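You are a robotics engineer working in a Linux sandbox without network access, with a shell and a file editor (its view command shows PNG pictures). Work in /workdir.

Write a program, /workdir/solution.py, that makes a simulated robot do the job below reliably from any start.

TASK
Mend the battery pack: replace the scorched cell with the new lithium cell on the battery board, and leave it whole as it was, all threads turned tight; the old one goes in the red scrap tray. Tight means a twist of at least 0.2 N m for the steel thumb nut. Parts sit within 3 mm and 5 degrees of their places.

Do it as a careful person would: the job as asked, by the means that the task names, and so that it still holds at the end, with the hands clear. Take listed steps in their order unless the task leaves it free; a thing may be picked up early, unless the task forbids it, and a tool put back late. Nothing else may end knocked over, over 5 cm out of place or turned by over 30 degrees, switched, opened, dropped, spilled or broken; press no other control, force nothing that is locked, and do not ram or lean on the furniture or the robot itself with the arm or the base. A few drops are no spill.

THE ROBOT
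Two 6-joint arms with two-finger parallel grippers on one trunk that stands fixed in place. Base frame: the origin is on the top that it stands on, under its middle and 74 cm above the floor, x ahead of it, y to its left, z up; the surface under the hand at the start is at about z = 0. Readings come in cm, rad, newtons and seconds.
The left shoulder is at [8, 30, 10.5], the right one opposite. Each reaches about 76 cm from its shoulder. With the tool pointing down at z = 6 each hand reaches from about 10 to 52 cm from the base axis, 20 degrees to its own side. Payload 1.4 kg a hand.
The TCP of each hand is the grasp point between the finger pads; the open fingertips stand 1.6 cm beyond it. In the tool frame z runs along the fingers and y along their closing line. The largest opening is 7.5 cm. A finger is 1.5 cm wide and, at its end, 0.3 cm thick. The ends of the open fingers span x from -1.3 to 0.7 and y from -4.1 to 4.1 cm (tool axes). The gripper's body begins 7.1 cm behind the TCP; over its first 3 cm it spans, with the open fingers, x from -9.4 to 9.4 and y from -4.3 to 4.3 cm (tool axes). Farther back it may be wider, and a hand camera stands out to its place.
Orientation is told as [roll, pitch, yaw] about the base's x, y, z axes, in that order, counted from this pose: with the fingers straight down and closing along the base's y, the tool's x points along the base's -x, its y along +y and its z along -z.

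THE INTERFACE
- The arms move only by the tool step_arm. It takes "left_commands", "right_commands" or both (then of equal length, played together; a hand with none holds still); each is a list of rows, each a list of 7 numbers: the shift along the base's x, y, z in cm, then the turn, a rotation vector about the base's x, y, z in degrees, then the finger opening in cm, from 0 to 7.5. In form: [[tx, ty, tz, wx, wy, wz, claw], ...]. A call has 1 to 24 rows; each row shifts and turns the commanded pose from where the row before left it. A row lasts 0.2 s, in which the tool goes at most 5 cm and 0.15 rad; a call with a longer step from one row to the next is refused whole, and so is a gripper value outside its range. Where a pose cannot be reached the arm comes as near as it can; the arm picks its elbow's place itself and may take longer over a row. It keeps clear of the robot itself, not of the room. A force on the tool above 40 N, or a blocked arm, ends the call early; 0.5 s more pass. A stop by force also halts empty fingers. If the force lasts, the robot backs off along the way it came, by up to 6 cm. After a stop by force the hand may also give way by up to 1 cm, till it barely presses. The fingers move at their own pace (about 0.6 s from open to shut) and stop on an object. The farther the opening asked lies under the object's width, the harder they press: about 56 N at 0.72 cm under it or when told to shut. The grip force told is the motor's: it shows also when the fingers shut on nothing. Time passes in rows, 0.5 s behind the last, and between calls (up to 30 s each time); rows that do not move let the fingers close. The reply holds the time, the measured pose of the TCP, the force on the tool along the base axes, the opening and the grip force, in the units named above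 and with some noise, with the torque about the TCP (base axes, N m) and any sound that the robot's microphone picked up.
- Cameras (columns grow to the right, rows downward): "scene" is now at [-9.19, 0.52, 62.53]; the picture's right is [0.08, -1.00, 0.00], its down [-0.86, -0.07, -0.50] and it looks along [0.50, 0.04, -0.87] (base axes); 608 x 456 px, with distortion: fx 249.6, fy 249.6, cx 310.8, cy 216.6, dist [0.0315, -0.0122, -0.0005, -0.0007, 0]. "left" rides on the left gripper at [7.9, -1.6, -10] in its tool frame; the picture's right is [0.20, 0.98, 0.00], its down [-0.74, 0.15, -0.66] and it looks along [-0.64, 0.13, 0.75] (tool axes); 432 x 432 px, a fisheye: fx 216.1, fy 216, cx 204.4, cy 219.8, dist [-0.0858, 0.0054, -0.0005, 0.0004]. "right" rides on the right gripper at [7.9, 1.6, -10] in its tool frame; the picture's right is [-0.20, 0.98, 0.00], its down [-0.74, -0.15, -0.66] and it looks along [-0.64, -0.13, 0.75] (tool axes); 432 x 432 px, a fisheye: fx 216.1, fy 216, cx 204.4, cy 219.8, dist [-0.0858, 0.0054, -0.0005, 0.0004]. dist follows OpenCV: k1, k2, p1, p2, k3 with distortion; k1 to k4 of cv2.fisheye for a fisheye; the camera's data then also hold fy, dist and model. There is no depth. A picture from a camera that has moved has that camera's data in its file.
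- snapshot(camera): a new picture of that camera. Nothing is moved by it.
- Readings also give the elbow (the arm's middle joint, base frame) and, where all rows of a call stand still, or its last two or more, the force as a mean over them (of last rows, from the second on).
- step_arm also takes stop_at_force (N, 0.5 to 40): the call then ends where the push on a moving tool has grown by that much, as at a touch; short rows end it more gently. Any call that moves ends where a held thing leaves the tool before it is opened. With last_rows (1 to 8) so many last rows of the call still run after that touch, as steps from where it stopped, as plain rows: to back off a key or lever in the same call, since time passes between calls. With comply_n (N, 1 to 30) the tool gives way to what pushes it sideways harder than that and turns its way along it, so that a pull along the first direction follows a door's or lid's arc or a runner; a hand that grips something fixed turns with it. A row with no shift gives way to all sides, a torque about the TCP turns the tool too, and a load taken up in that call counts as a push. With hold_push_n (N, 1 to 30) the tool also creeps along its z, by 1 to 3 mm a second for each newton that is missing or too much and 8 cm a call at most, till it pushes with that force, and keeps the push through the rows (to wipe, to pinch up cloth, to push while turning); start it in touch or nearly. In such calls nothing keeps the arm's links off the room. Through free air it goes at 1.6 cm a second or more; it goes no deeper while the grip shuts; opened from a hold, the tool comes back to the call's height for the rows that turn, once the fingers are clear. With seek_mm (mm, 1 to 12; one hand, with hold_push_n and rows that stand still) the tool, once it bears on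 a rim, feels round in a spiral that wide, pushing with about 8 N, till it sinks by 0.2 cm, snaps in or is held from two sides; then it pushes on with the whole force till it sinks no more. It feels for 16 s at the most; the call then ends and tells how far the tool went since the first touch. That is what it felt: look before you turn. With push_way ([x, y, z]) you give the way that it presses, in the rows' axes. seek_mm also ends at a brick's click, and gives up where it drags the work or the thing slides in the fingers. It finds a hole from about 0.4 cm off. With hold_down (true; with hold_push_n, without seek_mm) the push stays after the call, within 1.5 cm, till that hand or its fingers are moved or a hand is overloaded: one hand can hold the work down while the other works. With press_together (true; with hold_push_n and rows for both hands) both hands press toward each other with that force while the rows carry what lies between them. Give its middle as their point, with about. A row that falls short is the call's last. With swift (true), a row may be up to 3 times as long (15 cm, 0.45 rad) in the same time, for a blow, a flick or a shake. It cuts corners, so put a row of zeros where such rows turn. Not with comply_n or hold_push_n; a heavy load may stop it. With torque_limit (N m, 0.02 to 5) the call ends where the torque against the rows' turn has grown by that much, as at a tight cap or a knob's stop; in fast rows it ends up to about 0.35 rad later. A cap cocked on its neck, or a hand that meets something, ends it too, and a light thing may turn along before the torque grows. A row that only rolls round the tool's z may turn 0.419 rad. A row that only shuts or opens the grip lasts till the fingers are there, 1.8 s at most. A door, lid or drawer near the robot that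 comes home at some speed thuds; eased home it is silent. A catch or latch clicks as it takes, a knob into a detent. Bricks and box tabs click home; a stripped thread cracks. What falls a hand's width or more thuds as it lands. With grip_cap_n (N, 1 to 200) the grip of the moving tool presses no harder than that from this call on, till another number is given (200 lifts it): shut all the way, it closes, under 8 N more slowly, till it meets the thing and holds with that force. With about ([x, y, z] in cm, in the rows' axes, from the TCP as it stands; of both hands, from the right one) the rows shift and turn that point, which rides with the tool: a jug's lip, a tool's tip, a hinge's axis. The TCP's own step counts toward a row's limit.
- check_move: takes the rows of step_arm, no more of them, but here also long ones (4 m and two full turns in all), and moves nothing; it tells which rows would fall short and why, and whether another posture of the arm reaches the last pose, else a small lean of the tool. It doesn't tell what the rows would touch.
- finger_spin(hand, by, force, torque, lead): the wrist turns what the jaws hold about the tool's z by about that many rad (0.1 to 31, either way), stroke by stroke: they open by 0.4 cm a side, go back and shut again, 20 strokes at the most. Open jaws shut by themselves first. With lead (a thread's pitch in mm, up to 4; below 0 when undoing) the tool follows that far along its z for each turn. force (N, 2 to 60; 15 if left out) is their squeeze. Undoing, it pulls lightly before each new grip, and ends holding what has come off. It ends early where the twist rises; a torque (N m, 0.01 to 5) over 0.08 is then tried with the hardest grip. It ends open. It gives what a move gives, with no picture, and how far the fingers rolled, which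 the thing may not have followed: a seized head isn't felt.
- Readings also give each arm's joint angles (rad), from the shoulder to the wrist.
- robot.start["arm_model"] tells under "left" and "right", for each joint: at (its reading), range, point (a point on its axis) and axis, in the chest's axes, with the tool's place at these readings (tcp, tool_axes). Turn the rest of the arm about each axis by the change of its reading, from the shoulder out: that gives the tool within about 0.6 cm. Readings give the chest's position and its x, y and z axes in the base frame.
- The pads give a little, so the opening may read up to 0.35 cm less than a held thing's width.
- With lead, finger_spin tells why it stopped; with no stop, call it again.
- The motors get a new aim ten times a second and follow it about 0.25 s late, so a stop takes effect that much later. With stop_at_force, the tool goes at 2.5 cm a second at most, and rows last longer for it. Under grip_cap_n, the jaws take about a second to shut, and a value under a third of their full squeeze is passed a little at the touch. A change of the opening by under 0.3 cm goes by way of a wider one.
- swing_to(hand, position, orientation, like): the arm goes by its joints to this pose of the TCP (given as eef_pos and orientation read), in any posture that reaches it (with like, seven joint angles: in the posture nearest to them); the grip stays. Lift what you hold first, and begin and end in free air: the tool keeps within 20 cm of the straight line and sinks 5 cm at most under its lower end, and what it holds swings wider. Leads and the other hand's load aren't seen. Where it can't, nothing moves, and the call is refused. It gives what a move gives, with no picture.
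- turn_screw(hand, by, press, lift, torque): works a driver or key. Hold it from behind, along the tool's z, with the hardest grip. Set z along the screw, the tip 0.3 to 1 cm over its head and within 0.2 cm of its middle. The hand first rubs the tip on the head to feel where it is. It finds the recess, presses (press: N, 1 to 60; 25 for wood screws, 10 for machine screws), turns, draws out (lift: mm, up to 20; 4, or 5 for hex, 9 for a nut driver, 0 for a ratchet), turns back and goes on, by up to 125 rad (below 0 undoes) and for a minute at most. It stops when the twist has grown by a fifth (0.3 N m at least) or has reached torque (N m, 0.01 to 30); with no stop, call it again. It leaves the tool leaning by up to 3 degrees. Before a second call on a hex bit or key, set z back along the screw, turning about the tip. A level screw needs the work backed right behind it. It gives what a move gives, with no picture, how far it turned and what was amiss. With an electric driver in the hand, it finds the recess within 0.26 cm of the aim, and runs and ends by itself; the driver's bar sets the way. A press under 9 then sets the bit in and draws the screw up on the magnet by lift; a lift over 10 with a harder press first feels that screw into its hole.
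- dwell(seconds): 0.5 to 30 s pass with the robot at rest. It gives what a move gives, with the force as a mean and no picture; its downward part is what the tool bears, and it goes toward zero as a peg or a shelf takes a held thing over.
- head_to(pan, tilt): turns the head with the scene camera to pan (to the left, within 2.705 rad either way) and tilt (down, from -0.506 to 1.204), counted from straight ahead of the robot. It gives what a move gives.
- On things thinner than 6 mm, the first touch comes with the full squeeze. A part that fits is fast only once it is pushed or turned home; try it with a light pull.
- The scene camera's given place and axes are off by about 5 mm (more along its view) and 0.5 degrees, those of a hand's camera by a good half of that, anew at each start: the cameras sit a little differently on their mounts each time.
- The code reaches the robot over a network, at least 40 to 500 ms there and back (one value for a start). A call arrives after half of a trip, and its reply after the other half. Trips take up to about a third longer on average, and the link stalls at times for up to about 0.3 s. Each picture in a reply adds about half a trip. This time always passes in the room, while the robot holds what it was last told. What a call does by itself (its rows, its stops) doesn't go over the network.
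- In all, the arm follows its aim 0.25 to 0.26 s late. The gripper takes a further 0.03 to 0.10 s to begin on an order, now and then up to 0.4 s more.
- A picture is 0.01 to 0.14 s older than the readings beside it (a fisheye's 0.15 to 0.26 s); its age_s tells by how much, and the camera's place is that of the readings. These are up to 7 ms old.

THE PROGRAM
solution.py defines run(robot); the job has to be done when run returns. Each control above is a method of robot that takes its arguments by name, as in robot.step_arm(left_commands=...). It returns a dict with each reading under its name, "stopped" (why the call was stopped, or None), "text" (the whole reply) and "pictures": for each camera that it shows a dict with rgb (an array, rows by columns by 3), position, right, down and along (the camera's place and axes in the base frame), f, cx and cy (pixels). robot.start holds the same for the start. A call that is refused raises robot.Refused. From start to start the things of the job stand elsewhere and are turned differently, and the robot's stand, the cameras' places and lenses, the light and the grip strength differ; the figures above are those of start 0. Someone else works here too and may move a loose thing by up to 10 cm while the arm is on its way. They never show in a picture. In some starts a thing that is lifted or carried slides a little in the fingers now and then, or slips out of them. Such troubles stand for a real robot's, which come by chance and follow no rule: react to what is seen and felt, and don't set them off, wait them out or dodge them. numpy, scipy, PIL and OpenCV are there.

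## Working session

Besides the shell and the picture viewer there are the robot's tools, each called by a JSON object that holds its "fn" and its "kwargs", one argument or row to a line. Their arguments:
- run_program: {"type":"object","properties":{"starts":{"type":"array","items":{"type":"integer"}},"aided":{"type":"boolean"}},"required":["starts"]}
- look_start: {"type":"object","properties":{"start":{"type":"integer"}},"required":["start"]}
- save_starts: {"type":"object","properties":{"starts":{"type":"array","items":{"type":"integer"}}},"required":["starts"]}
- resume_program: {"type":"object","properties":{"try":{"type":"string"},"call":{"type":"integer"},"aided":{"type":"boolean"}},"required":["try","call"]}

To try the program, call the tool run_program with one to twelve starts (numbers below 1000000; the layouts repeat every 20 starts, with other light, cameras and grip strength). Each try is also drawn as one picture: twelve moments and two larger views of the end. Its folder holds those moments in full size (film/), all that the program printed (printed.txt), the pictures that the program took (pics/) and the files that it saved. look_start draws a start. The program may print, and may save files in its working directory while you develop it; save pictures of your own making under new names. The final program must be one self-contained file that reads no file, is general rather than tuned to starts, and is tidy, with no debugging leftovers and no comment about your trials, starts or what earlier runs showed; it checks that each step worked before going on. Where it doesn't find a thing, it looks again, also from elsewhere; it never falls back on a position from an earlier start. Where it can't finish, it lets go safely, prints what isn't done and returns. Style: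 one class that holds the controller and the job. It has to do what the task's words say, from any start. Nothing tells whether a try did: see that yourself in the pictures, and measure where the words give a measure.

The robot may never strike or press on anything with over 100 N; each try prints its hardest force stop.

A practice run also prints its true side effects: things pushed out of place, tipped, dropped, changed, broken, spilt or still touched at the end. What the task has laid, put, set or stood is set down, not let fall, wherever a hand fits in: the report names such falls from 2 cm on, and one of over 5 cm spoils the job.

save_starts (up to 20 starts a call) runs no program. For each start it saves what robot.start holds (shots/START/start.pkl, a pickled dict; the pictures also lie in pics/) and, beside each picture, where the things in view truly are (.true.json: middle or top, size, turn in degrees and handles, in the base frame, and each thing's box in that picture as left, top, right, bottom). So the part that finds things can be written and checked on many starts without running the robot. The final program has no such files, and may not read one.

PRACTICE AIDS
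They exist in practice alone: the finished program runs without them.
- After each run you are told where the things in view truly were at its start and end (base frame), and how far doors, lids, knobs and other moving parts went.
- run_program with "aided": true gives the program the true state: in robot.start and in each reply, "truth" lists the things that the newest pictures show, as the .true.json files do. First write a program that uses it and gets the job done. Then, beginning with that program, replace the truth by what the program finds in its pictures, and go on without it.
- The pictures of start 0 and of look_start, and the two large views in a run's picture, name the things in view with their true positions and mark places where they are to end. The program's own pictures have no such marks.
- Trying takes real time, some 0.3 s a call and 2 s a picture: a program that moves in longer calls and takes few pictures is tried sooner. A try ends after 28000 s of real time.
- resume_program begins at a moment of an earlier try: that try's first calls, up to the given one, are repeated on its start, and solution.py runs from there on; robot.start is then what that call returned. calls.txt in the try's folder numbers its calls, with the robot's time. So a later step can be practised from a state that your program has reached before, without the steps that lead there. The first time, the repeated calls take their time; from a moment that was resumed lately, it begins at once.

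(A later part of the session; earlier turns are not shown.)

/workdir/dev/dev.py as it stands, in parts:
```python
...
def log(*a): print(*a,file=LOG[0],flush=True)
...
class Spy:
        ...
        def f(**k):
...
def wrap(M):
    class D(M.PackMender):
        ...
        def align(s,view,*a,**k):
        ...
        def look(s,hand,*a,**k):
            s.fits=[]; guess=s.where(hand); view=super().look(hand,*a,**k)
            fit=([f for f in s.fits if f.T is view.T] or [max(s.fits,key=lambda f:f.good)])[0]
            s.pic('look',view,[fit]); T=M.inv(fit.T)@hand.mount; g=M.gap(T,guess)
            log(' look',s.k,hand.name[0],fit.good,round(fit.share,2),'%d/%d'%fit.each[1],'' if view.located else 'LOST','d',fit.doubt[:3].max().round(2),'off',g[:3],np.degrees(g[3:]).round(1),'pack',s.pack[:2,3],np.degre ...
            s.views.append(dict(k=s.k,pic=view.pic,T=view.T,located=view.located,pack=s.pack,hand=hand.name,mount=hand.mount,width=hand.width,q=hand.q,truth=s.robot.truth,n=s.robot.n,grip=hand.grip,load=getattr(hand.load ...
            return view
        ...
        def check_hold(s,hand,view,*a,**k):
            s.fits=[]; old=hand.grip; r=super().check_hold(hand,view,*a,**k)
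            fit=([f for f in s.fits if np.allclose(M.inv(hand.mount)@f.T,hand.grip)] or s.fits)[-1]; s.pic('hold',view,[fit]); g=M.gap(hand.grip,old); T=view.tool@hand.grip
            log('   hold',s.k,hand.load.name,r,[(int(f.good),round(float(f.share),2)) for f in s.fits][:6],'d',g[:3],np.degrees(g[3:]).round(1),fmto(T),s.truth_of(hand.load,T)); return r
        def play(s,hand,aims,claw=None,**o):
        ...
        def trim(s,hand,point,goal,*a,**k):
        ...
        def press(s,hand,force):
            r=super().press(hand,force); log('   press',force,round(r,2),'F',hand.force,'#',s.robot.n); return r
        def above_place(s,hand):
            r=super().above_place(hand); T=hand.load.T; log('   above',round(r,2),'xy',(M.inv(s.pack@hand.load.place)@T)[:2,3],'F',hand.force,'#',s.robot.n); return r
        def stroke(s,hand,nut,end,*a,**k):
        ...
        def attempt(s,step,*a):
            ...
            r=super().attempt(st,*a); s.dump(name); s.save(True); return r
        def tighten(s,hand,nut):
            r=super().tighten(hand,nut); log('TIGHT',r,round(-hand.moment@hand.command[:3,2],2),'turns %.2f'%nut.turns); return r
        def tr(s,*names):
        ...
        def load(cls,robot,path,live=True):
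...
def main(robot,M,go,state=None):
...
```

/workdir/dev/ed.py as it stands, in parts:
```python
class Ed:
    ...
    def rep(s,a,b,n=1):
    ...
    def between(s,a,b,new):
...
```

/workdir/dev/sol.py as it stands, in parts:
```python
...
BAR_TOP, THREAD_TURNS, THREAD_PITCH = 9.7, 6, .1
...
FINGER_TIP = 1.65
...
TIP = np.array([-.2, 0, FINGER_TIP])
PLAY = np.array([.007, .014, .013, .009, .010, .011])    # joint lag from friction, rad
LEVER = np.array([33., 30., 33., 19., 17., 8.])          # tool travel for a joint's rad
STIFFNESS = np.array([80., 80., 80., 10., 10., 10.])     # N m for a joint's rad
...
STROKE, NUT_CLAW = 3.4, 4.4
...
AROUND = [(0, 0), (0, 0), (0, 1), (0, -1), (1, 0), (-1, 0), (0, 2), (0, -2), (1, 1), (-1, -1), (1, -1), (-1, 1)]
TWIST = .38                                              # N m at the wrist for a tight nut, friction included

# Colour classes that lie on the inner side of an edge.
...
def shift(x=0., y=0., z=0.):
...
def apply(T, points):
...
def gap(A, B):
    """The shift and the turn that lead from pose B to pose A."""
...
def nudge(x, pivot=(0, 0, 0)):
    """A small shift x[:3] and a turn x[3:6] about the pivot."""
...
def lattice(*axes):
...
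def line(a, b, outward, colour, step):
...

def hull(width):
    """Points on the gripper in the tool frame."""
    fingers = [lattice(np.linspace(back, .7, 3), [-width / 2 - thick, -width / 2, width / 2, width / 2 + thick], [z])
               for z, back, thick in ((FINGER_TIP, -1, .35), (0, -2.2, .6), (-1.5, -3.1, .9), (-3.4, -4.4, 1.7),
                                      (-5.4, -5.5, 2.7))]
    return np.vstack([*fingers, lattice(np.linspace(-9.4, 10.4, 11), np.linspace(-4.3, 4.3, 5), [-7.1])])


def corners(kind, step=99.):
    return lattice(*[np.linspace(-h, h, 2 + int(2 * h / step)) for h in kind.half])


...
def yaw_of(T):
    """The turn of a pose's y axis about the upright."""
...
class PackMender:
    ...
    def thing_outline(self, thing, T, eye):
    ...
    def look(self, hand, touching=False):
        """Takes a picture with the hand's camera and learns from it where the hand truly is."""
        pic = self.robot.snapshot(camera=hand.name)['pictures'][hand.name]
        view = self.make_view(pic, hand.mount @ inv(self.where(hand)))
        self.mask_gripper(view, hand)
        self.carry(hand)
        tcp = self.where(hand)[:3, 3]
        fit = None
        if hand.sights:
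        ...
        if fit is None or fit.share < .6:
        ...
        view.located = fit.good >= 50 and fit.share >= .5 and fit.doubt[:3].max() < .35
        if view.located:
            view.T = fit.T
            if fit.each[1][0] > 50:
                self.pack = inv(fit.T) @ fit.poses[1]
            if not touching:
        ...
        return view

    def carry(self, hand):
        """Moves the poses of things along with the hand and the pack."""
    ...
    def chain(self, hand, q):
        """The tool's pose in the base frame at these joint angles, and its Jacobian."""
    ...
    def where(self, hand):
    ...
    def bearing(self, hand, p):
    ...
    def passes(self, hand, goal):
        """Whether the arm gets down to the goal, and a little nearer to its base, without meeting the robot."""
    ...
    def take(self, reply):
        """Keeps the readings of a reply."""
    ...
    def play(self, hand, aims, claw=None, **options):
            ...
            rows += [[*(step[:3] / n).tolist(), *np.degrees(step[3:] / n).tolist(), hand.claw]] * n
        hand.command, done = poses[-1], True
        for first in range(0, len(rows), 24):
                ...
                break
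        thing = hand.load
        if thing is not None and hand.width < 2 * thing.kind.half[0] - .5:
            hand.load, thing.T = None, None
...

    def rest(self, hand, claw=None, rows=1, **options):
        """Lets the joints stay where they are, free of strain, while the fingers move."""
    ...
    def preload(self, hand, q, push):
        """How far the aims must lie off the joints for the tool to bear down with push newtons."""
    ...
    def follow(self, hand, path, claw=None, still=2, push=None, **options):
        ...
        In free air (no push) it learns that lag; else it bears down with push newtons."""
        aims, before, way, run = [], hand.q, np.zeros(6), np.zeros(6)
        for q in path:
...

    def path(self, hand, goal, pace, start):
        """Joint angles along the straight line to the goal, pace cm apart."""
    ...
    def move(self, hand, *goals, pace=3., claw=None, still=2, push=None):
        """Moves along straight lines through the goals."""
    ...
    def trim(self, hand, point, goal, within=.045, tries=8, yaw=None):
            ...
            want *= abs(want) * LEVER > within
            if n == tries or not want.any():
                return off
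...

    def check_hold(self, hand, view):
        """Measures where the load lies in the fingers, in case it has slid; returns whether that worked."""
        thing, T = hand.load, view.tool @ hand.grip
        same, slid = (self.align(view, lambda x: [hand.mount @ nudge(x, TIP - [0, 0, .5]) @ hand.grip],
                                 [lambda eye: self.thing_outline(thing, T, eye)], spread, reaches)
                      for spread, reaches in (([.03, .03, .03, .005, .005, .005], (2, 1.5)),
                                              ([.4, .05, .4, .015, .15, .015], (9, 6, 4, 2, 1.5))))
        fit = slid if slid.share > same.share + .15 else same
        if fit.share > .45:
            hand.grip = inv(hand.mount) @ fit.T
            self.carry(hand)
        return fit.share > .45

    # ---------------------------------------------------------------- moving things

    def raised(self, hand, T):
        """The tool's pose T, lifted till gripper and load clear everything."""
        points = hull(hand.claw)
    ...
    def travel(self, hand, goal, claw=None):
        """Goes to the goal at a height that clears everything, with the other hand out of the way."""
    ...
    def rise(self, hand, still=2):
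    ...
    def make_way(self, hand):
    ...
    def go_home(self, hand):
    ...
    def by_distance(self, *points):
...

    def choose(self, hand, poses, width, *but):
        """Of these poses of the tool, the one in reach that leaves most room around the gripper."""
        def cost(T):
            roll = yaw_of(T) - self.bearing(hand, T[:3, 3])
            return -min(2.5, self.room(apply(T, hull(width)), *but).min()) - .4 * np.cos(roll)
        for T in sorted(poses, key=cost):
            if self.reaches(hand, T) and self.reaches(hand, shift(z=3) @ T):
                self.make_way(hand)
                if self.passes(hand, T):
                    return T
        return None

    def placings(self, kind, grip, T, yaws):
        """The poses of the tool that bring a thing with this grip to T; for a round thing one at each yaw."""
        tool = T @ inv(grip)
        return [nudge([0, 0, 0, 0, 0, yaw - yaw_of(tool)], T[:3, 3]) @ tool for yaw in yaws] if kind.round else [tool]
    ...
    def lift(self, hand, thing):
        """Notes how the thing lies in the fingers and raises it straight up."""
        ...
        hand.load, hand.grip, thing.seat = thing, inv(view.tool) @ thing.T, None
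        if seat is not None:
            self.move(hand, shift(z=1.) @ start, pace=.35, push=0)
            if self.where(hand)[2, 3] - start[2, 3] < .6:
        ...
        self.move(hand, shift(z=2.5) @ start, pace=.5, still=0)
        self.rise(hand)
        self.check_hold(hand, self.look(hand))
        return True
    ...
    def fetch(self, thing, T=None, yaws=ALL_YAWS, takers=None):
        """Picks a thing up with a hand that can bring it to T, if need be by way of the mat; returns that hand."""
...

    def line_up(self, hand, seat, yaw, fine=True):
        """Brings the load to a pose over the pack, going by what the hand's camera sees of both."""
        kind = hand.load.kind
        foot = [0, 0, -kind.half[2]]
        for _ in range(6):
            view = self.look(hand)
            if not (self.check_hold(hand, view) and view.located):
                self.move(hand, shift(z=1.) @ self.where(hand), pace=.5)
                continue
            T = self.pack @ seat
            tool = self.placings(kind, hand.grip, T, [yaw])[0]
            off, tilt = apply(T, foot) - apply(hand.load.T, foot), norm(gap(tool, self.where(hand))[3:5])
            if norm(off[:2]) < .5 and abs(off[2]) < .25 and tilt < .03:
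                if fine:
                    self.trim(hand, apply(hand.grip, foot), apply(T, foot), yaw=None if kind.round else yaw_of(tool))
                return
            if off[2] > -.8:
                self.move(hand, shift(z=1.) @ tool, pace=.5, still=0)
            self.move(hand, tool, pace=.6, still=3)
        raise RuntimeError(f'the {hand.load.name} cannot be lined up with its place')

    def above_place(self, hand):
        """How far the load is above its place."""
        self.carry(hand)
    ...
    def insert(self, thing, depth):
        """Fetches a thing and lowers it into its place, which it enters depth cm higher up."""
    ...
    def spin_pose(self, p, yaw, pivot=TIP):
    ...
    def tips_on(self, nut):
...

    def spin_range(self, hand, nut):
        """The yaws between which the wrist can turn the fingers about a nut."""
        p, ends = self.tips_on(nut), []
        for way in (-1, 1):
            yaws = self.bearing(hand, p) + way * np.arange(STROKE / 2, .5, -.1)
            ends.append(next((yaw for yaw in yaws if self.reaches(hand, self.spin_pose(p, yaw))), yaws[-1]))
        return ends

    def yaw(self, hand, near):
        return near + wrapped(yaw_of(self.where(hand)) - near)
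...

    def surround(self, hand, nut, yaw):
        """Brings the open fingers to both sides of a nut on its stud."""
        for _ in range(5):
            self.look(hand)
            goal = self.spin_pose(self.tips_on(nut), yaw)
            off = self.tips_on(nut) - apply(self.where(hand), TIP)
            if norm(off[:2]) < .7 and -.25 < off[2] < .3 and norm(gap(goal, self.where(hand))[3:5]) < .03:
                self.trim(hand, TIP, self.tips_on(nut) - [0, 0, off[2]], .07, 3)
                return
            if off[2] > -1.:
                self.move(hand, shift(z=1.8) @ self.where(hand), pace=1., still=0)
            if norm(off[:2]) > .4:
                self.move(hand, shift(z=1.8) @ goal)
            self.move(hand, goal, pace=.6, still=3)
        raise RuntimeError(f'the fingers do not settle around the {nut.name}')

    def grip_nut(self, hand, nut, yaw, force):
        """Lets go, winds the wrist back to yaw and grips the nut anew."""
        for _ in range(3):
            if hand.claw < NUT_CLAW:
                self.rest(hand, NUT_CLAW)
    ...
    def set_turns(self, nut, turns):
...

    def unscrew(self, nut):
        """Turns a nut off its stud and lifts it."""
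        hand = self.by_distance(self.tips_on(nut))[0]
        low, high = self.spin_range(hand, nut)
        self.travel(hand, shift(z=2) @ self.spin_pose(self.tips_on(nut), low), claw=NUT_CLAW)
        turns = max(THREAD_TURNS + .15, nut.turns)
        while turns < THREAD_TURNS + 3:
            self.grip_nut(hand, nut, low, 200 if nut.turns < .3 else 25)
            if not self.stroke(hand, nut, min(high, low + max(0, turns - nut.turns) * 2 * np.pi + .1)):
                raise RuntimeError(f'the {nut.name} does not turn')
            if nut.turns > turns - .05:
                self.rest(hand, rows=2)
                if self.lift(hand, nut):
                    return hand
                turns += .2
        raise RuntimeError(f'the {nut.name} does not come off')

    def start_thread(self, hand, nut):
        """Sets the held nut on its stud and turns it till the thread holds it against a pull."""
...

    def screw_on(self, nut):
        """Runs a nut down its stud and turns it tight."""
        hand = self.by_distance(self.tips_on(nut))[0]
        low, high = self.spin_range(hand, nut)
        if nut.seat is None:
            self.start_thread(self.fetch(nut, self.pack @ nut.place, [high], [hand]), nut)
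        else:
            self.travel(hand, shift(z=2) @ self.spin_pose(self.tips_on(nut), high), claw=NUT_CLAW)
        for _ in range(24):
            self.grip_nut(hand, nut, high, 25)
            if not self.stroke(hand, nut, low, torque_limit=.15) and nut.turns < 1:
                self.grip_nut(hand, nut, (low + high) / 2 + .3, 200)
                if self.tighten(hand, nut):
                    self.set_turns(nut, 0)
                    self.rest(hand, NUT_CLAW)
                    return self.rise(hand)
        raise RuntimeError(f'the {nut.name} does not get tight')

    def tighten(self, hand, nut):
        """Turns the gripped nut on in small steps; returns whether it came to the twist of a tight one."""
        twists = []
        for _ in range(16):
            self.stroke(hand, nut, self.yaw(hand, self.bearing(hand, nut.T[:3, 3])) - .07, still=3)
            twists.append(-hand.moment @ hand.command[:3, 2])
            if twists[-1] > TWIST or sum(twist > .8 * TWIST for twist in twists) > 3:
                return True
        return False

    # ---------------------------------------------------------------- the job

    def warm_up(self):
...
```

View /workdir/v/m.png

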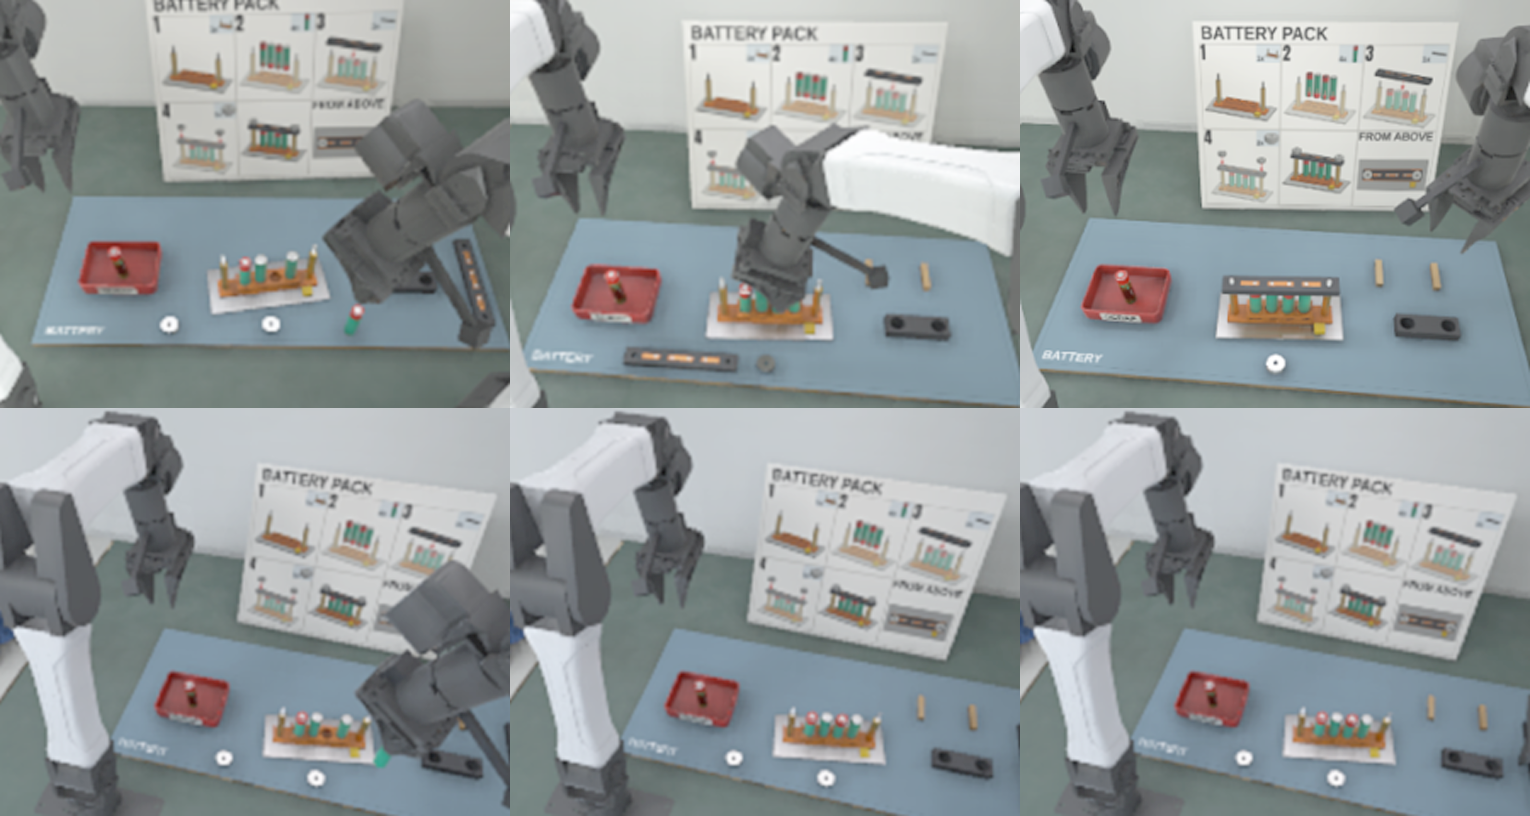

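```bash
cd /workdir; cat > dev/t23.py <<'E'
import sys,pickle,glob,numpy as np,cv2
K=np.array([80,80,80,10,10,10.])
W,H=600,130
im=np.full((6*H,2*W,3),255,np.uint8)
for c,(run,h) in enumerate(((sys.argv[1],sys.argv[2]),(sys.argv[3],sys.argv[4]))):
    ms=[m for m in pickle.load(open('/workdir/runs/%s/moves.pkl'%run,'rb')) if m['hand']==h and len(m['aims'])>1 and np.allclose(m['aims'][-1],m['aims'][-2])]
    n=np.array([m['n'] for m in ms]); X=c*W+(n/n.max()*(W-10)).astype(int)
    lag=np.array([m['aims'][-1]-m['q'] for m in ms]); lf=np.array([-m['J'].T@np.r_[m['F']/100,m['M']]/K for m in ms])
    for j in range(6):
        Y=lambda v:(j*H+H/2-np.clip(1000*v,-62,62)).astype(int)
        for g in(-40,-20,0,20,40): cv2.line(im,(c*W,j*H+H//2-g),(c*W+W-10,j*H+H//2-g),(150,)*3 if g==0 else (225,)*3)
        for x,y in zip(X,Y(lag[:,j])): cv2.circle(im,(int(x),int(y)),1,(255,0,0),-1)
        for x,y in zip(X,Y(lf[:,j])): cv2.circle(im,(int(x),int(y)),1,(0,170,0),-1)
        cv2.polylines(im,[np.c_[X,Y((lag-lf)[:,j])].astype(np.int32)],False,(0,0,255))
    for t in range(0,n.max(),100): cv2.putText(im,str(t),(c*W+int(t/n.max()*(W-10)),10),0,.35,(0,0,0))
cv2.imwrite('/workdir/v/m.png',im)
E
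python3 dev/t23.py 024_start31 right 024_start28 right
```

```text
(no output)
```

View /workdir/v/m.png

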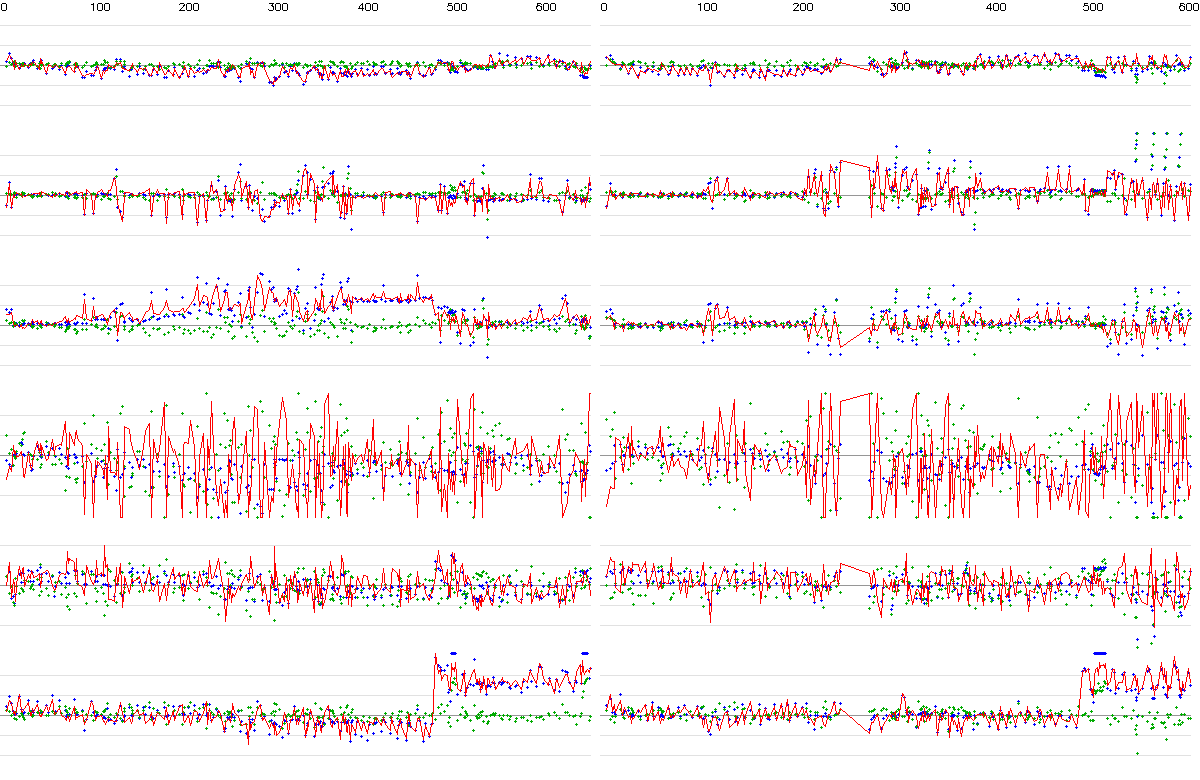

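```bash
cd /workdir; ./ctx.sh 024_start24 'TROUBLE' 1 14 8 | cut -c1-160; ./ctx.sh 024_start24 'TROUBLE' 0 12 0 | grep stroke | cut -c1-160; grep -h -i -E "nut" runs/024_start24/printed.txt | head; ls runs/024_start24/*.txt; head -c 600 runs/024_start24/calls.txt
```

```text
 look 65 l 401 .85 245/316 pack [-.35 .07] 3.8 TCP [-.44 7.16 12.13] tilt [7.2 6.] yaw -137.6 w 4.4 # 313 t 566.2
   trim [-.03 -.01 0.] -> [-.03 -.01 0. 0.] in 0
   stroke True turns 6.56 F [-.2 -.2 .5] M [.02 .04 -.2] w 2.63 g 22.3 # 315
 look 66 l 348 .9 242/281 pack [-.44 .2] 3.9 TCP [-1. 7.19 12.16] tilt [-4.7 8.4] yaw -64.4 w 2.58 # 317 t 571.8
 look 67 l 385 .83 229/304 pack [-.35 .06] 4.1 TCP [-.43 7.31 12.07] tilt [7.6 5.6] yaw -137.3 w 4.38 # 322 t 580.0
 look 68 l 402 .84 246/318 pack [-.35 .07] 4.2 TCP [-.38 7.27 12.27] tilt [7.3 5.9] yaw -137.5 w 4.38 # 325 t 583.3
   trim [-.1 -.1 0.] -> [-.02 -.05 .06 0.] in 2
   stroke True turns 6.76 F [-.9 .4 -.3] M [.01 .03 .03] w 2.61 g 21.2 # 329
 look 69 l 341 .9 234/270 pack [-.46 .21] 4.0 TCP [-1.11 7.41 12.25] tilt [-4.3 8.4] yaw -64.8 w 2.61 # 331 t 591.1
 look 70 l 400 .84 244/318 pack [-.36 .09] 4.2 TCP [-.49 7.28 12.13] tilt [7.3 5.7] yaw -137.4 w 4.4 # 336 t 599.3
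   trim [.01 -.1 0.] -> [.01 -.1 0. 0.] in 0
   stroke True turns 6.97 F [-1.6 .9 4.6] M [-.08 .07 -.04] w 1.91 g 23.0 # 338
 look 71 l 277 .95 188/203 pack [-.82 -.02] 7.3 TCP [-2.61 8.74 12.33] tilt [-.7 4.9] yaw -63.2 w 1.89 # 340 t 605.4
   #341 {} | stopped in row 2 (left): the held thing left the tool | | w .02 g .0 F [.0, -.9, -.1] M [-.02, -.01, .01] t 606.9
TROUBLE take_off_leftnut RuntimeError('the left nut slipped out of the fingers') # 342 t 608.2
STEP take_off_leftnut # 344 t 611.2
   find 73 left nut False [(25, .42)]
   find 75 left nut True [(32, .86)] [5.55 8.38 1.7] tilt [0. 0.] yaw -.0 ERR [7.15 1.78 -9.3] tilt 0
STEP take_off_contactbar # 347 t 615.1
 look 76 l 451 .9 321/368 pack [-.81 -.1] 7.4 TCP [-1.18 .7 14.09] tilt [-2. 13.3] yaw -82.7 w 4.97 # 351 t 620.7
 look 77 l 411 .88 307/361 pack [-.83 -.12] 7.4 TCP [-1.17 .58 12.25] tilt [-1.5 13.5] yaw -82.6 w 4.97 # 353 t 622.5
   stroke True turns 4.82 F [-1.2 1. 1.4] M [-.06 .03 -.05] w 2.58 g 22.2 # 245
   stroke True turns 5.36 F [0. -.3 2.] M [-.07 -.02 -.05] w 2.62 g 22.4 # 252
   stroke True turns 5.89 F [-.7 .6 1.6] M [-.05 -.01 -.04] w 2.56 g 21.8 # 262
runs/024_start24/calls.txt
runs/024_start24/log.txt
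runs/024_start24/printed.txt
1 0.8 s snapshot
2 2.7 s step_arm
3 5.3 s step_arm
4 5.5 s snapshot
5 8.4 s step_arm
6 9.5 s step_arm
7 12.2 s step_arm
8 12.5 s snapshot
9 13.1 s snapshot
10 14.2 s step_arm
11 17.8 s step_arm
12 18.0 s snapshot
13 20.3 s step_arm
14 20.5 s snapshot
15 21.8 s step_arm
16 27.5 s step_arm
17 28.4 s step_arm
18 29.3 s step_arm
19 34.9 s step_arm
20 36.0 s step_arm
21 36.2 s snapshot
22 37.5 s step_arm
23 43.1 s step_arm
24 44.0 s step_arm
25 44.9 s step_arm
26 50.5 s step_arm
27 51.8 s step_arm
28 52.2 s snapshot
29 53.5 s step_arm
30 59.0 s step_arm
31 60.5 s step_arm
32 66.1 s step_arm
33 67.2
```

```bash
cd /workdir; grep -h "press -6" runs/024_start*/log.txt | cut -c1-70; ./ctx.sh 024_start26 'TIGHT' 0 20 0 | grep -v '#.*torque' | cut -c1-130; ./ctx.sh 024_start31 'TIGHT' 1 12 0 | cut -c1-130
```

```text
   press -6 0.13 F [-0.6  0.9 -6.7] # 497
   press -6 0.13 F [ 0.3  0.9 -7.4] # 441
   press -6 0.42 F [-1.9 -0.9 -9.2] # 402
   press -6 1.12 F [-1.   0.1 -1.2] # 372
   press -6 0.16 F [-1.2  0.4 -8.2] # 388
   press -6 0.13 F [-1.5  0.4 -7. ] # 390
   press -6 0.15 F [-0.6  1.5 -6.9] # 631
   press -6 0.08 F [-0.3  1.  -5.9] # 394
   press -6 0.13 F [ 0.1  0.4 -7.1] # 546
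   stroke False turns -.02 F [-.7 .2 .3] M [-.05 .04 -.18] w 2.58 g 21.7 # 515
 look 126 r 367 .87 222/268 pack [-1.64 -.13] -8.2 TCP [-2.44 -7.38 11.69] tilt [-3.5 -7.5] yaw 65.7 w 4.35 # 518 t 857.6
   trim [-.37 .13 0.] -> [-.08 -.02 .01 0.] in 2
   stroke True turns -.02 F [-1. .7 -.4] M [.07 -.04 .27] w 2.58 g 56.2 # 522
   stroke True turns -.02 F [-.2 .3 .6] M [.06 -.11 .2] w 2.58 g 55.8 # 523
   stroke True turns -.02 F [-.6 .4 -1.3] M [.05 -.14 .19] w 2.58 g 56.3 # 524
   stroke True turns -.02 F [-1. .5 -.1] M [.04 -.12 .24] w 2.58 g 55.7 # 525
   stroke True turns -.03 F [-.9 .2 -.1] M [-.01 -.13 .24] w 2.58 g 56.3 # 526
   stroke True turns -.03 F [-1.3 -.3 0.] M [.06 -.15 .21] w 2.58 g 56.2 # 527
   stroke True turns -.03 F [-.4 -.3 -.4] M [.05 -.12 .23] w 2.58 g 56.7 # 528
   stroke True turns -.03 F [0. 0. 1.1] M [.03 -.08 .29] w 2.58 g 55.3 # 529
   stroke True turns -.03 F [-1.3 -.4 .8] M [0. -.16 .23] w 2.58 g 56.5 # 530
   stroke True turns -.03 F [-2.5 .4 -.3] M [-.05 -.14 .19] w 2.58 g 55.8 # 531
   stroke True turns -.03 F [-1. .9 -.7] M [-.01 -.15 .21] w 2.57 g 55.3 # 532
   stroke True turns -.03 F [-.5 .1 .1] M [-.06 -.14 .21] w 2.57 g 56.0 # 533
   stroke True turns -.03 F [-2. -.2 .1] M [-.06 -.19 .18] w 2.57 g 56.2 # 534
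   stroke True turns -.04 F [-.6 0. .1] M [-.01 -.13 .22] w 2.57 g 55.9 # 535
   stroke True turns -.04 F [-2.3 .5 .3] M [-.08 -.2 .18] w 2.57 g 55.5 # 536
   stroke True turns -.04 F [-.8 .3 -.3] M [-.07 -.17 .23] w 2.57 g 56.1 # 537
TIGHT False .26 turns -.04
 look 163 r 378 .7 299/458 pack [-.65 -.03] -6.3 TCP [.4 6.44 11.81] tilt [7.3 -5.7] yaw 145.0 w 4.41 # 644 t 1349.1
   trim [.09 -.01 0.] -> [.02 .04 .01 0.] in 1
   #647 {'torque_limit': .15} | stopped in row 7 (right): the torque grew by the amount asked | | w 2.55 g 21.9 F [-.7, -.1, -.4] 
   stroke False turns -.00 F [-.8 .2 -.2] M [.09 -.16 -.13] w 2.54 g 21.8 # 648
 look 164 r 367 .82 292/372 pack [-.61 .18] -6.1 TCP [-.12 6.56 11.82] tilt [-4.5 -9.] yaw 65.9 w 4.38 # 651 t 1361.4
   trim [.02 -.06 0.] -> [.02 -.06 0. 0.] in 0
   stroke True turns -.01 F [-1. .7 .1] M [-.09 -.05 .21] w 2.58 g 57.6 # 653
   stroke True turns -.02 F [-.7 .4 -.4] M [-.11 -.05 .26] w 2.58 g 58.3 # 654
   stroke True turns -.02 F [0. -.7 -.6] M [-.06 .04 .31] w 2.58 g 57.8 # 655
   stroke True turns -.03 F [.4 .8 2.1] M [-.05 -.08 .32] w 2.58 g 57.7 # 656
   stroke True turns -.03 F [-.1 -.3 -.5] M [-.02 .01 .36] w 2.58 g 58.1 # 657
   stroke True turns -.04 F [-.2 -.3 .3] M [.03 .01 .38] w 2.58 g 58.1 # 658
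TIGHT True .37 turns -.04
```

```bash
cd /workdir; cp dev/sol.py dev/sol_024.py; cat dev/ed.py; cat > dev/e1.py <<'E'
from ed import Ed
with Ed() as e:
    e.rep("PLAY = np.array([.007, .014, .013, .009, .010, .011])","PLAY = np.array([.006, .016, .016, .012, .010, .010])")
    e.rep("""TWIST = .38                                              # N m at the wrist for a tight nut, friction included""",
"""TWIST = .38                                              # N m at the wrist for a tight nut, friction included
HOLD_DOWN = 9                                            # N that keep the pack from turning along with a nut""")
    e.between("def hull(width):","def corners(",'''def hull(width):
    """Points on the gripper in the tool frame."""
    fingers = [lattice(np.linspace(back, .7, 3 - int(back / 1.5)),
                       [-width / 2 - thick, -width / 2, width / 2, width / 2 + thick], [z])
               for z, back, thick in ((FINGER_TIP, -1, .35), (0, -2.2, .6), (-1.5, -3.1, .9), (-3.2, -4.4, 1.7),
                                      (-4.2, -8.5, 2.2), (-5.4, -9.4, 2.7))]
    return np.vstack([*fingers, lattice(np.linspace(-9.4, 1, 8), np.linspace(-4.3, 4.3, 7), [-7.1]),
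                      lattice([3.5, 6, 8, 10], [-3, -1, 1, 3], [-7.6])])


''')
    e.between("        hand.command, done = poses[-1], True","        thing = hand.load\n        if thing is not None and hand.width",'''        hand.command, hand.aim, done = poses[-1], aims[-1], True
        for first in range(0, len(rows), 24):
            reply = self.take(self.robot.step_arm(**{hand.name + '_commands': rows[first:first + 24]}, **options))
            if reply['stopped'] or 'out of reach' in reply['text']:
                self.take(self.robot.dwell(seconds=.6))
                hand.aim, hand.sag, done = hand.q.copy(), np.zeros(6), False
                hand.aim[5] -= self.chain(hand, hand.q)[1][3:, 5] @ hand.moment / STIFFNESS[5]
                hand.command = self.chain(hand, hand.aim)[0]
                break
''')
    e.between("        aims, before, way, run = [], hand.q","    def path(self",'''        aims, before, way = [], hand.q, np.zeros(6)
        for q in path:
            now = np.sign(q - before) * (abs(q - before) * LEVER > .04)
            way, before = np.where(now == 0, way, now), np.where(now == 0, before, q)
            aims.append(q + hand.sag + way * hand.play + self.preload(hand, q, push or 0))
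        done = self.play(hand, aims + aims[-1:] * still, claw, **options)
        if done and still and push is None and norm(hand.force) < 7:
            miss = np.clip(path[-1] - hand.q, -.016, .016)
            hand.sag = np.clip(hand.sag + .45 * miss, -.08, .08)
            hand.play = np.clip(hand.play + .12 * way * miss, .5 * PLAY, 1.8 * PLAY)
        return done

''')
    e.rep("            if n == tries or not want.any():","            if n == tries or not want.any() or norm(hand.force) > 8:")
    # looking
    e.rep("""        if view.located:
            view.T = fit.T
            if fit.each[1][0] > 50:
                self.pack = inv(fit.T) @ fit.poses[1]""","""        view.shows_pack = view.located and fit.each[1][0] > max(50, .45 * fit.each[1][1])
        if view.located:
            view.T = fit.T
            if view.shows_pack:
                self.pack = inv(fit.T) @ fit.poses[1]""")
    e.between("    def check_hold(self","    # ---------------------------------------------------------------- moving things",'''    def check_hold(self, hand, view):
        """Measures where the load lies in the fingers, in case it has slid; returns whether that worked."""
        def grip(x):
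            return shift(*-x[6] * view.tool[2, :3]) @ nudge(x, TIP - [0, 0, .5]) @ hand.grip

        thing, T = hand.load, view.tool @ hand.grip
        girth = .03 * thing.kind.round    # a round thing looks a little thinner than it is
        same, slid = (self.align(view, lambda x: [hand.mount @ grip(x) @ np.diag([1 + x[7], 1 + x[7], 1, 1])],
                                 [lambda eye: self.thing_outline(thing, T, eye)], [*spread, girth], reaches)
                      for spread, reaches in (([.02, .03, .02, .005, .003, .005, .03], (2, 1.5)),
                                              ([.08, .05, .08, .015, .08, .015, .5], (9, 6, 4, 2, 1.5))))
        if slid.share > max(.55, same.share + .15) and slid.good > 15:
            hand.grip = grip(slid.x)
            self.carry(hand)
        return max(same.share, slid.share) > .45

''')
    e.between("    def choose(self","    def placings(",'''    def choose(self, hand, poses, width, *but):
        """Of these poses of the tool, the one in reach that leaves most room around the gripper."""
        points, options = hull(width), []
        for T, room in zip(poses, self.room(np.array([apply(T, points) for T in poses]), *but)):
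            if room[points[:, 2] < -3].min() > .7:
                roll = yaw_of(T) - self.bearing(hand, T[:3, 3])
                options.append((-min(2.5, room.min()) - .4 * np.cos(roll), T))
        for _, T in sorted(options, key=lambda option: option[0]):
            if self.reaches(hand, T) and self.reaches(hand, shift(z=3) @ T):
                self.make_way(hand)
                if self.passes(hand, T):
                    return T
        return None

''')
    e.between("        if seat is not None:\n            self.move(hand, shift(z=1.) @ start","        self.rise(hand)\n        self.check_hold",'''        self.move(hand, shift(z=2.) @ start, pace=.4, push=0)
        if seat is not None and not (self.where(hand)[2, 3] > start[2, 3] + 1.2 and self.look(hand, True).shows_pack):
            self.move(hand, start, pace=.4, push=0)
            hand.load, thing.seat = None, seat
            return False
''')
    e.between("    def line_up(self","    def above_place(",'''    def line_up(self, hand, seat, yaw, fine=True):
        """Brings the load to a pose over the pack, going by what the hand's camera sees of both."""
        kind = hand.load.kind
        foot = [0, 0, -kind.half[2]]
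        for _ in range(6):
            view = self.look(hand)
            self.check_hold(hand, view)
            T = self.pack @ seat
            tool = self.placings(kind, hand.grip, T, [yaw])[0]
            off, tilt = apply(T, foot) - apply(hand.load.T, foot), norm(gap(tool, self.where(hand))[3:5])
            if not view.shows_pack:
                self.move(hand, shift(z=1.) @ self.where(hand), pace=.5)
            elif norm(off[:2]) < .5 and -.6 < off[2] < .25 and tilt < .035:
                if fine:
                    self.trim(hand, apply(hand.grip, foot), apply(T, foot), yaw=None if kind.round else yaw_of(tool))
                return
            else:
                if off[2] > -.8:
                    self.move(hand, shift(z=1.) @ tool, pace=.5)
                self.move(hand, tool, pace=.6, still=3)
        raise RuntimeError(f'the {hand.load.name} cannot be lined up with its place')

''')
    e.between("    def spin_range(self","    def yaw(self",'''    def spin_range(self, hand, nut):
        """The yaws between which the wrist can turn the fingers about a nut."""
        p, ends = self.tips_on(nut), []
        for way in (-1, 1):
            yaws = self.bearing(hand, p) + way * np.arange(STROKE / 2, .5, -.1)
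            ends.append(next((yaw for yaw in yaws if self.reaches(hand, self.spin_pose(p, yaw + .05 * way))), yaws[-1]))
        return ends

''')
    e.between("    def surround(self","    def grip_nut(",'''    def surround(self, hand, nut, yaw):
        """Brings the open fingers to both sides of a nut on its stud."""
        for _ in range(5):
            if not self.look(hand).shows_pack:
                self.move(hand, shift(z=1.8) @ self.where(hand), pace=1.)
                continue
            tips = self.tips_on(nut)
            goal, off = self.spin_pose(tips, yaw), tips - apply(self.where(hand), TIP)
            if norm(off[:2]) < .7 and abs(off[2]) < .6 and norm(gap(goal, self.where(hand))[3:5]) < .035:
                left = self.trim(hand, TIP, tips, .07, 4)
                if norm(left[:2]) < .3 and abs(left[2]) < .3:
                    return
            if off[2] > -1.:
                self.move(hand, shift(z=1.8) @ self.where(hand), pace=1.)
            if norm(off[:2]) > .4:
                self.move(hand, shift(z=1.8) @ goal)
            self.move(hand, goal, pace=.6, still=3)
        raise RuntimeError(f'the fingers do not settle around the {nut.name}')

''')
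    e.between("    def unscrew(self","    def start_thread(",'''    def unscrew(self, nut):
        """Turns a nut off its stud and lifts it. The fingers let go only while the thread still holds it."""
        hand = self.by_distance(self.tips_on(nut))[0]
        low, high = self.spin_range(hand, nut)
        self.travel(hand, shift(z=2) @ self.spin_pose(self.tips_on(nut), low), claw=NUT_CLAW)
        last_grip = THREAD_TURNS - .25
        while nut.turns < THREAD_TURNS + 3:
            last = nut.turns > last_grip - .1
            self.grip_nut(hand, nut, low, 200 if nut.turns < .3 else 25)
            if not self.stroke(hand, nut, high if last else min(high, low + (last_grip - nut.turns) * 2 * np.pi)):
                raise RuntimeError(f'the {nut.name} does not turn')
            if last:
                self.rest(hand, rows=2)
                if self.lift(hand, nut):
                    return hand
        raise RuntimeError(f'the {nut.name} does not come off')

''')
    e.between("    def screw_on(self","    # ---------------------------------------------------------------- the job",'''    def screw_on(self, nut):
        """Runs a nut down its stud and turns it tight."""
        hand = self.by_distance(self.tips_on(nut))[0]
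        low, high = self.spin_range(hand, nut)
        if nut.seat is None:
            self.start_thread(self.fetch(nut, self.pack @ nut.place, [(low + high) / 2], [hand]), nut)
        else:
            self.travel(hand, shift(z=2) @ self.spin_pose(self.tips_on(nut), high), claw=NUT_CLAW)
        while nut.turns > -2:
            self.grip_nut(hand, nut, high, 25)
            if not self.stroke(hand, nut, low, push=6 * (nut.turns < 1.5), torque_limit=.15) and nut.turns < 1.5:
                if self.tighten(hand, nut, (low + high) / 2 + .3):
                    self.set_turns(nut, 0)
                    return self.rise(hand)
        raise RuntimeError(f'the {nut.name} does not get tight')

    def tighten(self, hand, nut, yaw):
        """Bears down on a nut and turns it in small steps; returns whether it came to the twist of a tight one."""
        self.grip_nut(hand, nut, yaw, 200)
        self.press(hand, HOLD_DOWN)
        for end in self.yaw(hand, yaw) - .05 * np.arange(1, 17):
            self.stroke(hand, nut, end, push=HOLD_DOWN, still=3)
            twist = -hand.moment @ hand.command[:3, 2]
            if twist > TWIST:
                break
        self.stroke(hand, nut, end + .015, still=1)
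        self.play(hand, [hand.aim], NUT_CLAW)
        return twist > TWIST

''')
E
cd dev; python3 e1.py; python3 - <<'E'
import re
s=open('/workdir/dev/dev.py').read()
s=s.replace("""        def tighten(s,hand,nut):
            r=super().tighten(hand,nut); log('TIGHT',r,round(-hand.moment@hand.command[:3,2],2),'turns %.2f'%nut.turns); return r""","""        def tighten(s,hand,nut,*a):
            t=nut.turns; r=super().tighten(hand,nut,*a); log('TIGHT',r,'turns %.2f %.2f'%(t,nut.turns)); return r""")
s=s.replace("fit=([f for f in s.fits if np.allclose(M.inv(hand.mount)@f.T,hand.grip)] or s.fits)[-1]","fit=s.fits[0 if hand.grip is old else -1]")
s=s.replace("'' if view.located else 'LOST'","'LOST' if not view.located else '' if view.shows_pack else 'nopack'")
open('/workdir/dev/dev.py','w').write(s)
E
grep -n "self.grip_nut\|hand.claw < NUT_CLAW" sol.py
```

```text
class Ed:
    def __init__(s,f='/workdir/dev/sol.py'): s.f=f; s.s=open(f).read()
    def rep(s,a,b,n=1):
        assert s.s.count(a)==n,(s.s.count(a),a)
        s.s=s.s.replace(a,b)
    def between(s,a,b,new):
        i=s.s.index(a); j=s.s.index(b,i) if b else len(s.s); s.s=s.s[:i]+new+s.s[j:]
    def __enter__(s): return s
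    def __exit__(s,t,*a):
        if t is None: compile(s.s,s.f,'exec'); open(s.f,'w').write(s.s)
1168:            if hand.claw < NUT_CLAW:
1200:            self.grip_nut(hand, nut, low, 200 if nut.turns < .3 else 25)
1238:            self.grip_nut(hand, nut, high, 25)
1247:        self.grip_nut(hand, nut, yaw, 200)
```

```bash
cd /workdir/dev; python3 - <<'E'
from ed import Ed
with Ed() as e:
    e.rep("""            if not self.stroke(hand, nut, low, push=6 * (nut.turns < 1.5), torque_limit=.15) and nut.turns < 1.5:
                if self.tighten(hand, nut, (low + high) / 2 + .3):
                    self.set_turns(nut, 0)
                    return self.rise(hand)
""","""            runs = self.stroke(hand, nut, low, push=6 * (nut.turns < 1.5), torque_limit=.15)
            self.rest(hand)
            if not runs and nut.turns < 1.5 and self.tighten(hand, nut, (low + high) / 2 + .3):
                self.set_turns(nut, 0)
                return self.rise(hand)
""")
    e.rep("        hand.q = hand.zero.copy()\n","        hand.q = hand.aim = hand.zero.copy()\n")
E
cd ..; cat > solution.py <<'E'
import sys,os; sys.path.insert(0,'/workdir/dev')
import sol as M
from sol import *
from dev import *
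def run(robot): main(robot,M,go)
def go(c):
    c.attempt(c.warm_up)
    for nut in c.nuts:
        hand = c.by_distance(c.tips_on(nut))[0]
        low, high = c.spin_range(hand, nut)
        c.travel(hand, shift(z=2) @ c.spin_pose(c.tips_on(nut), low), claw=NUT_CLAW)
        for k in range(2):
            c.grip_nut(hand, nut, low, 200); c.stroke(hand, nut, high-.7*k)
        c.rest(hand,NUT_CLAW); c.rise(hand)
        c.attempt(c.screw_on,nut)
        c.look(hand)
    for h in c.hands: c.go_home(h)
E
```

```text
(no output)
```

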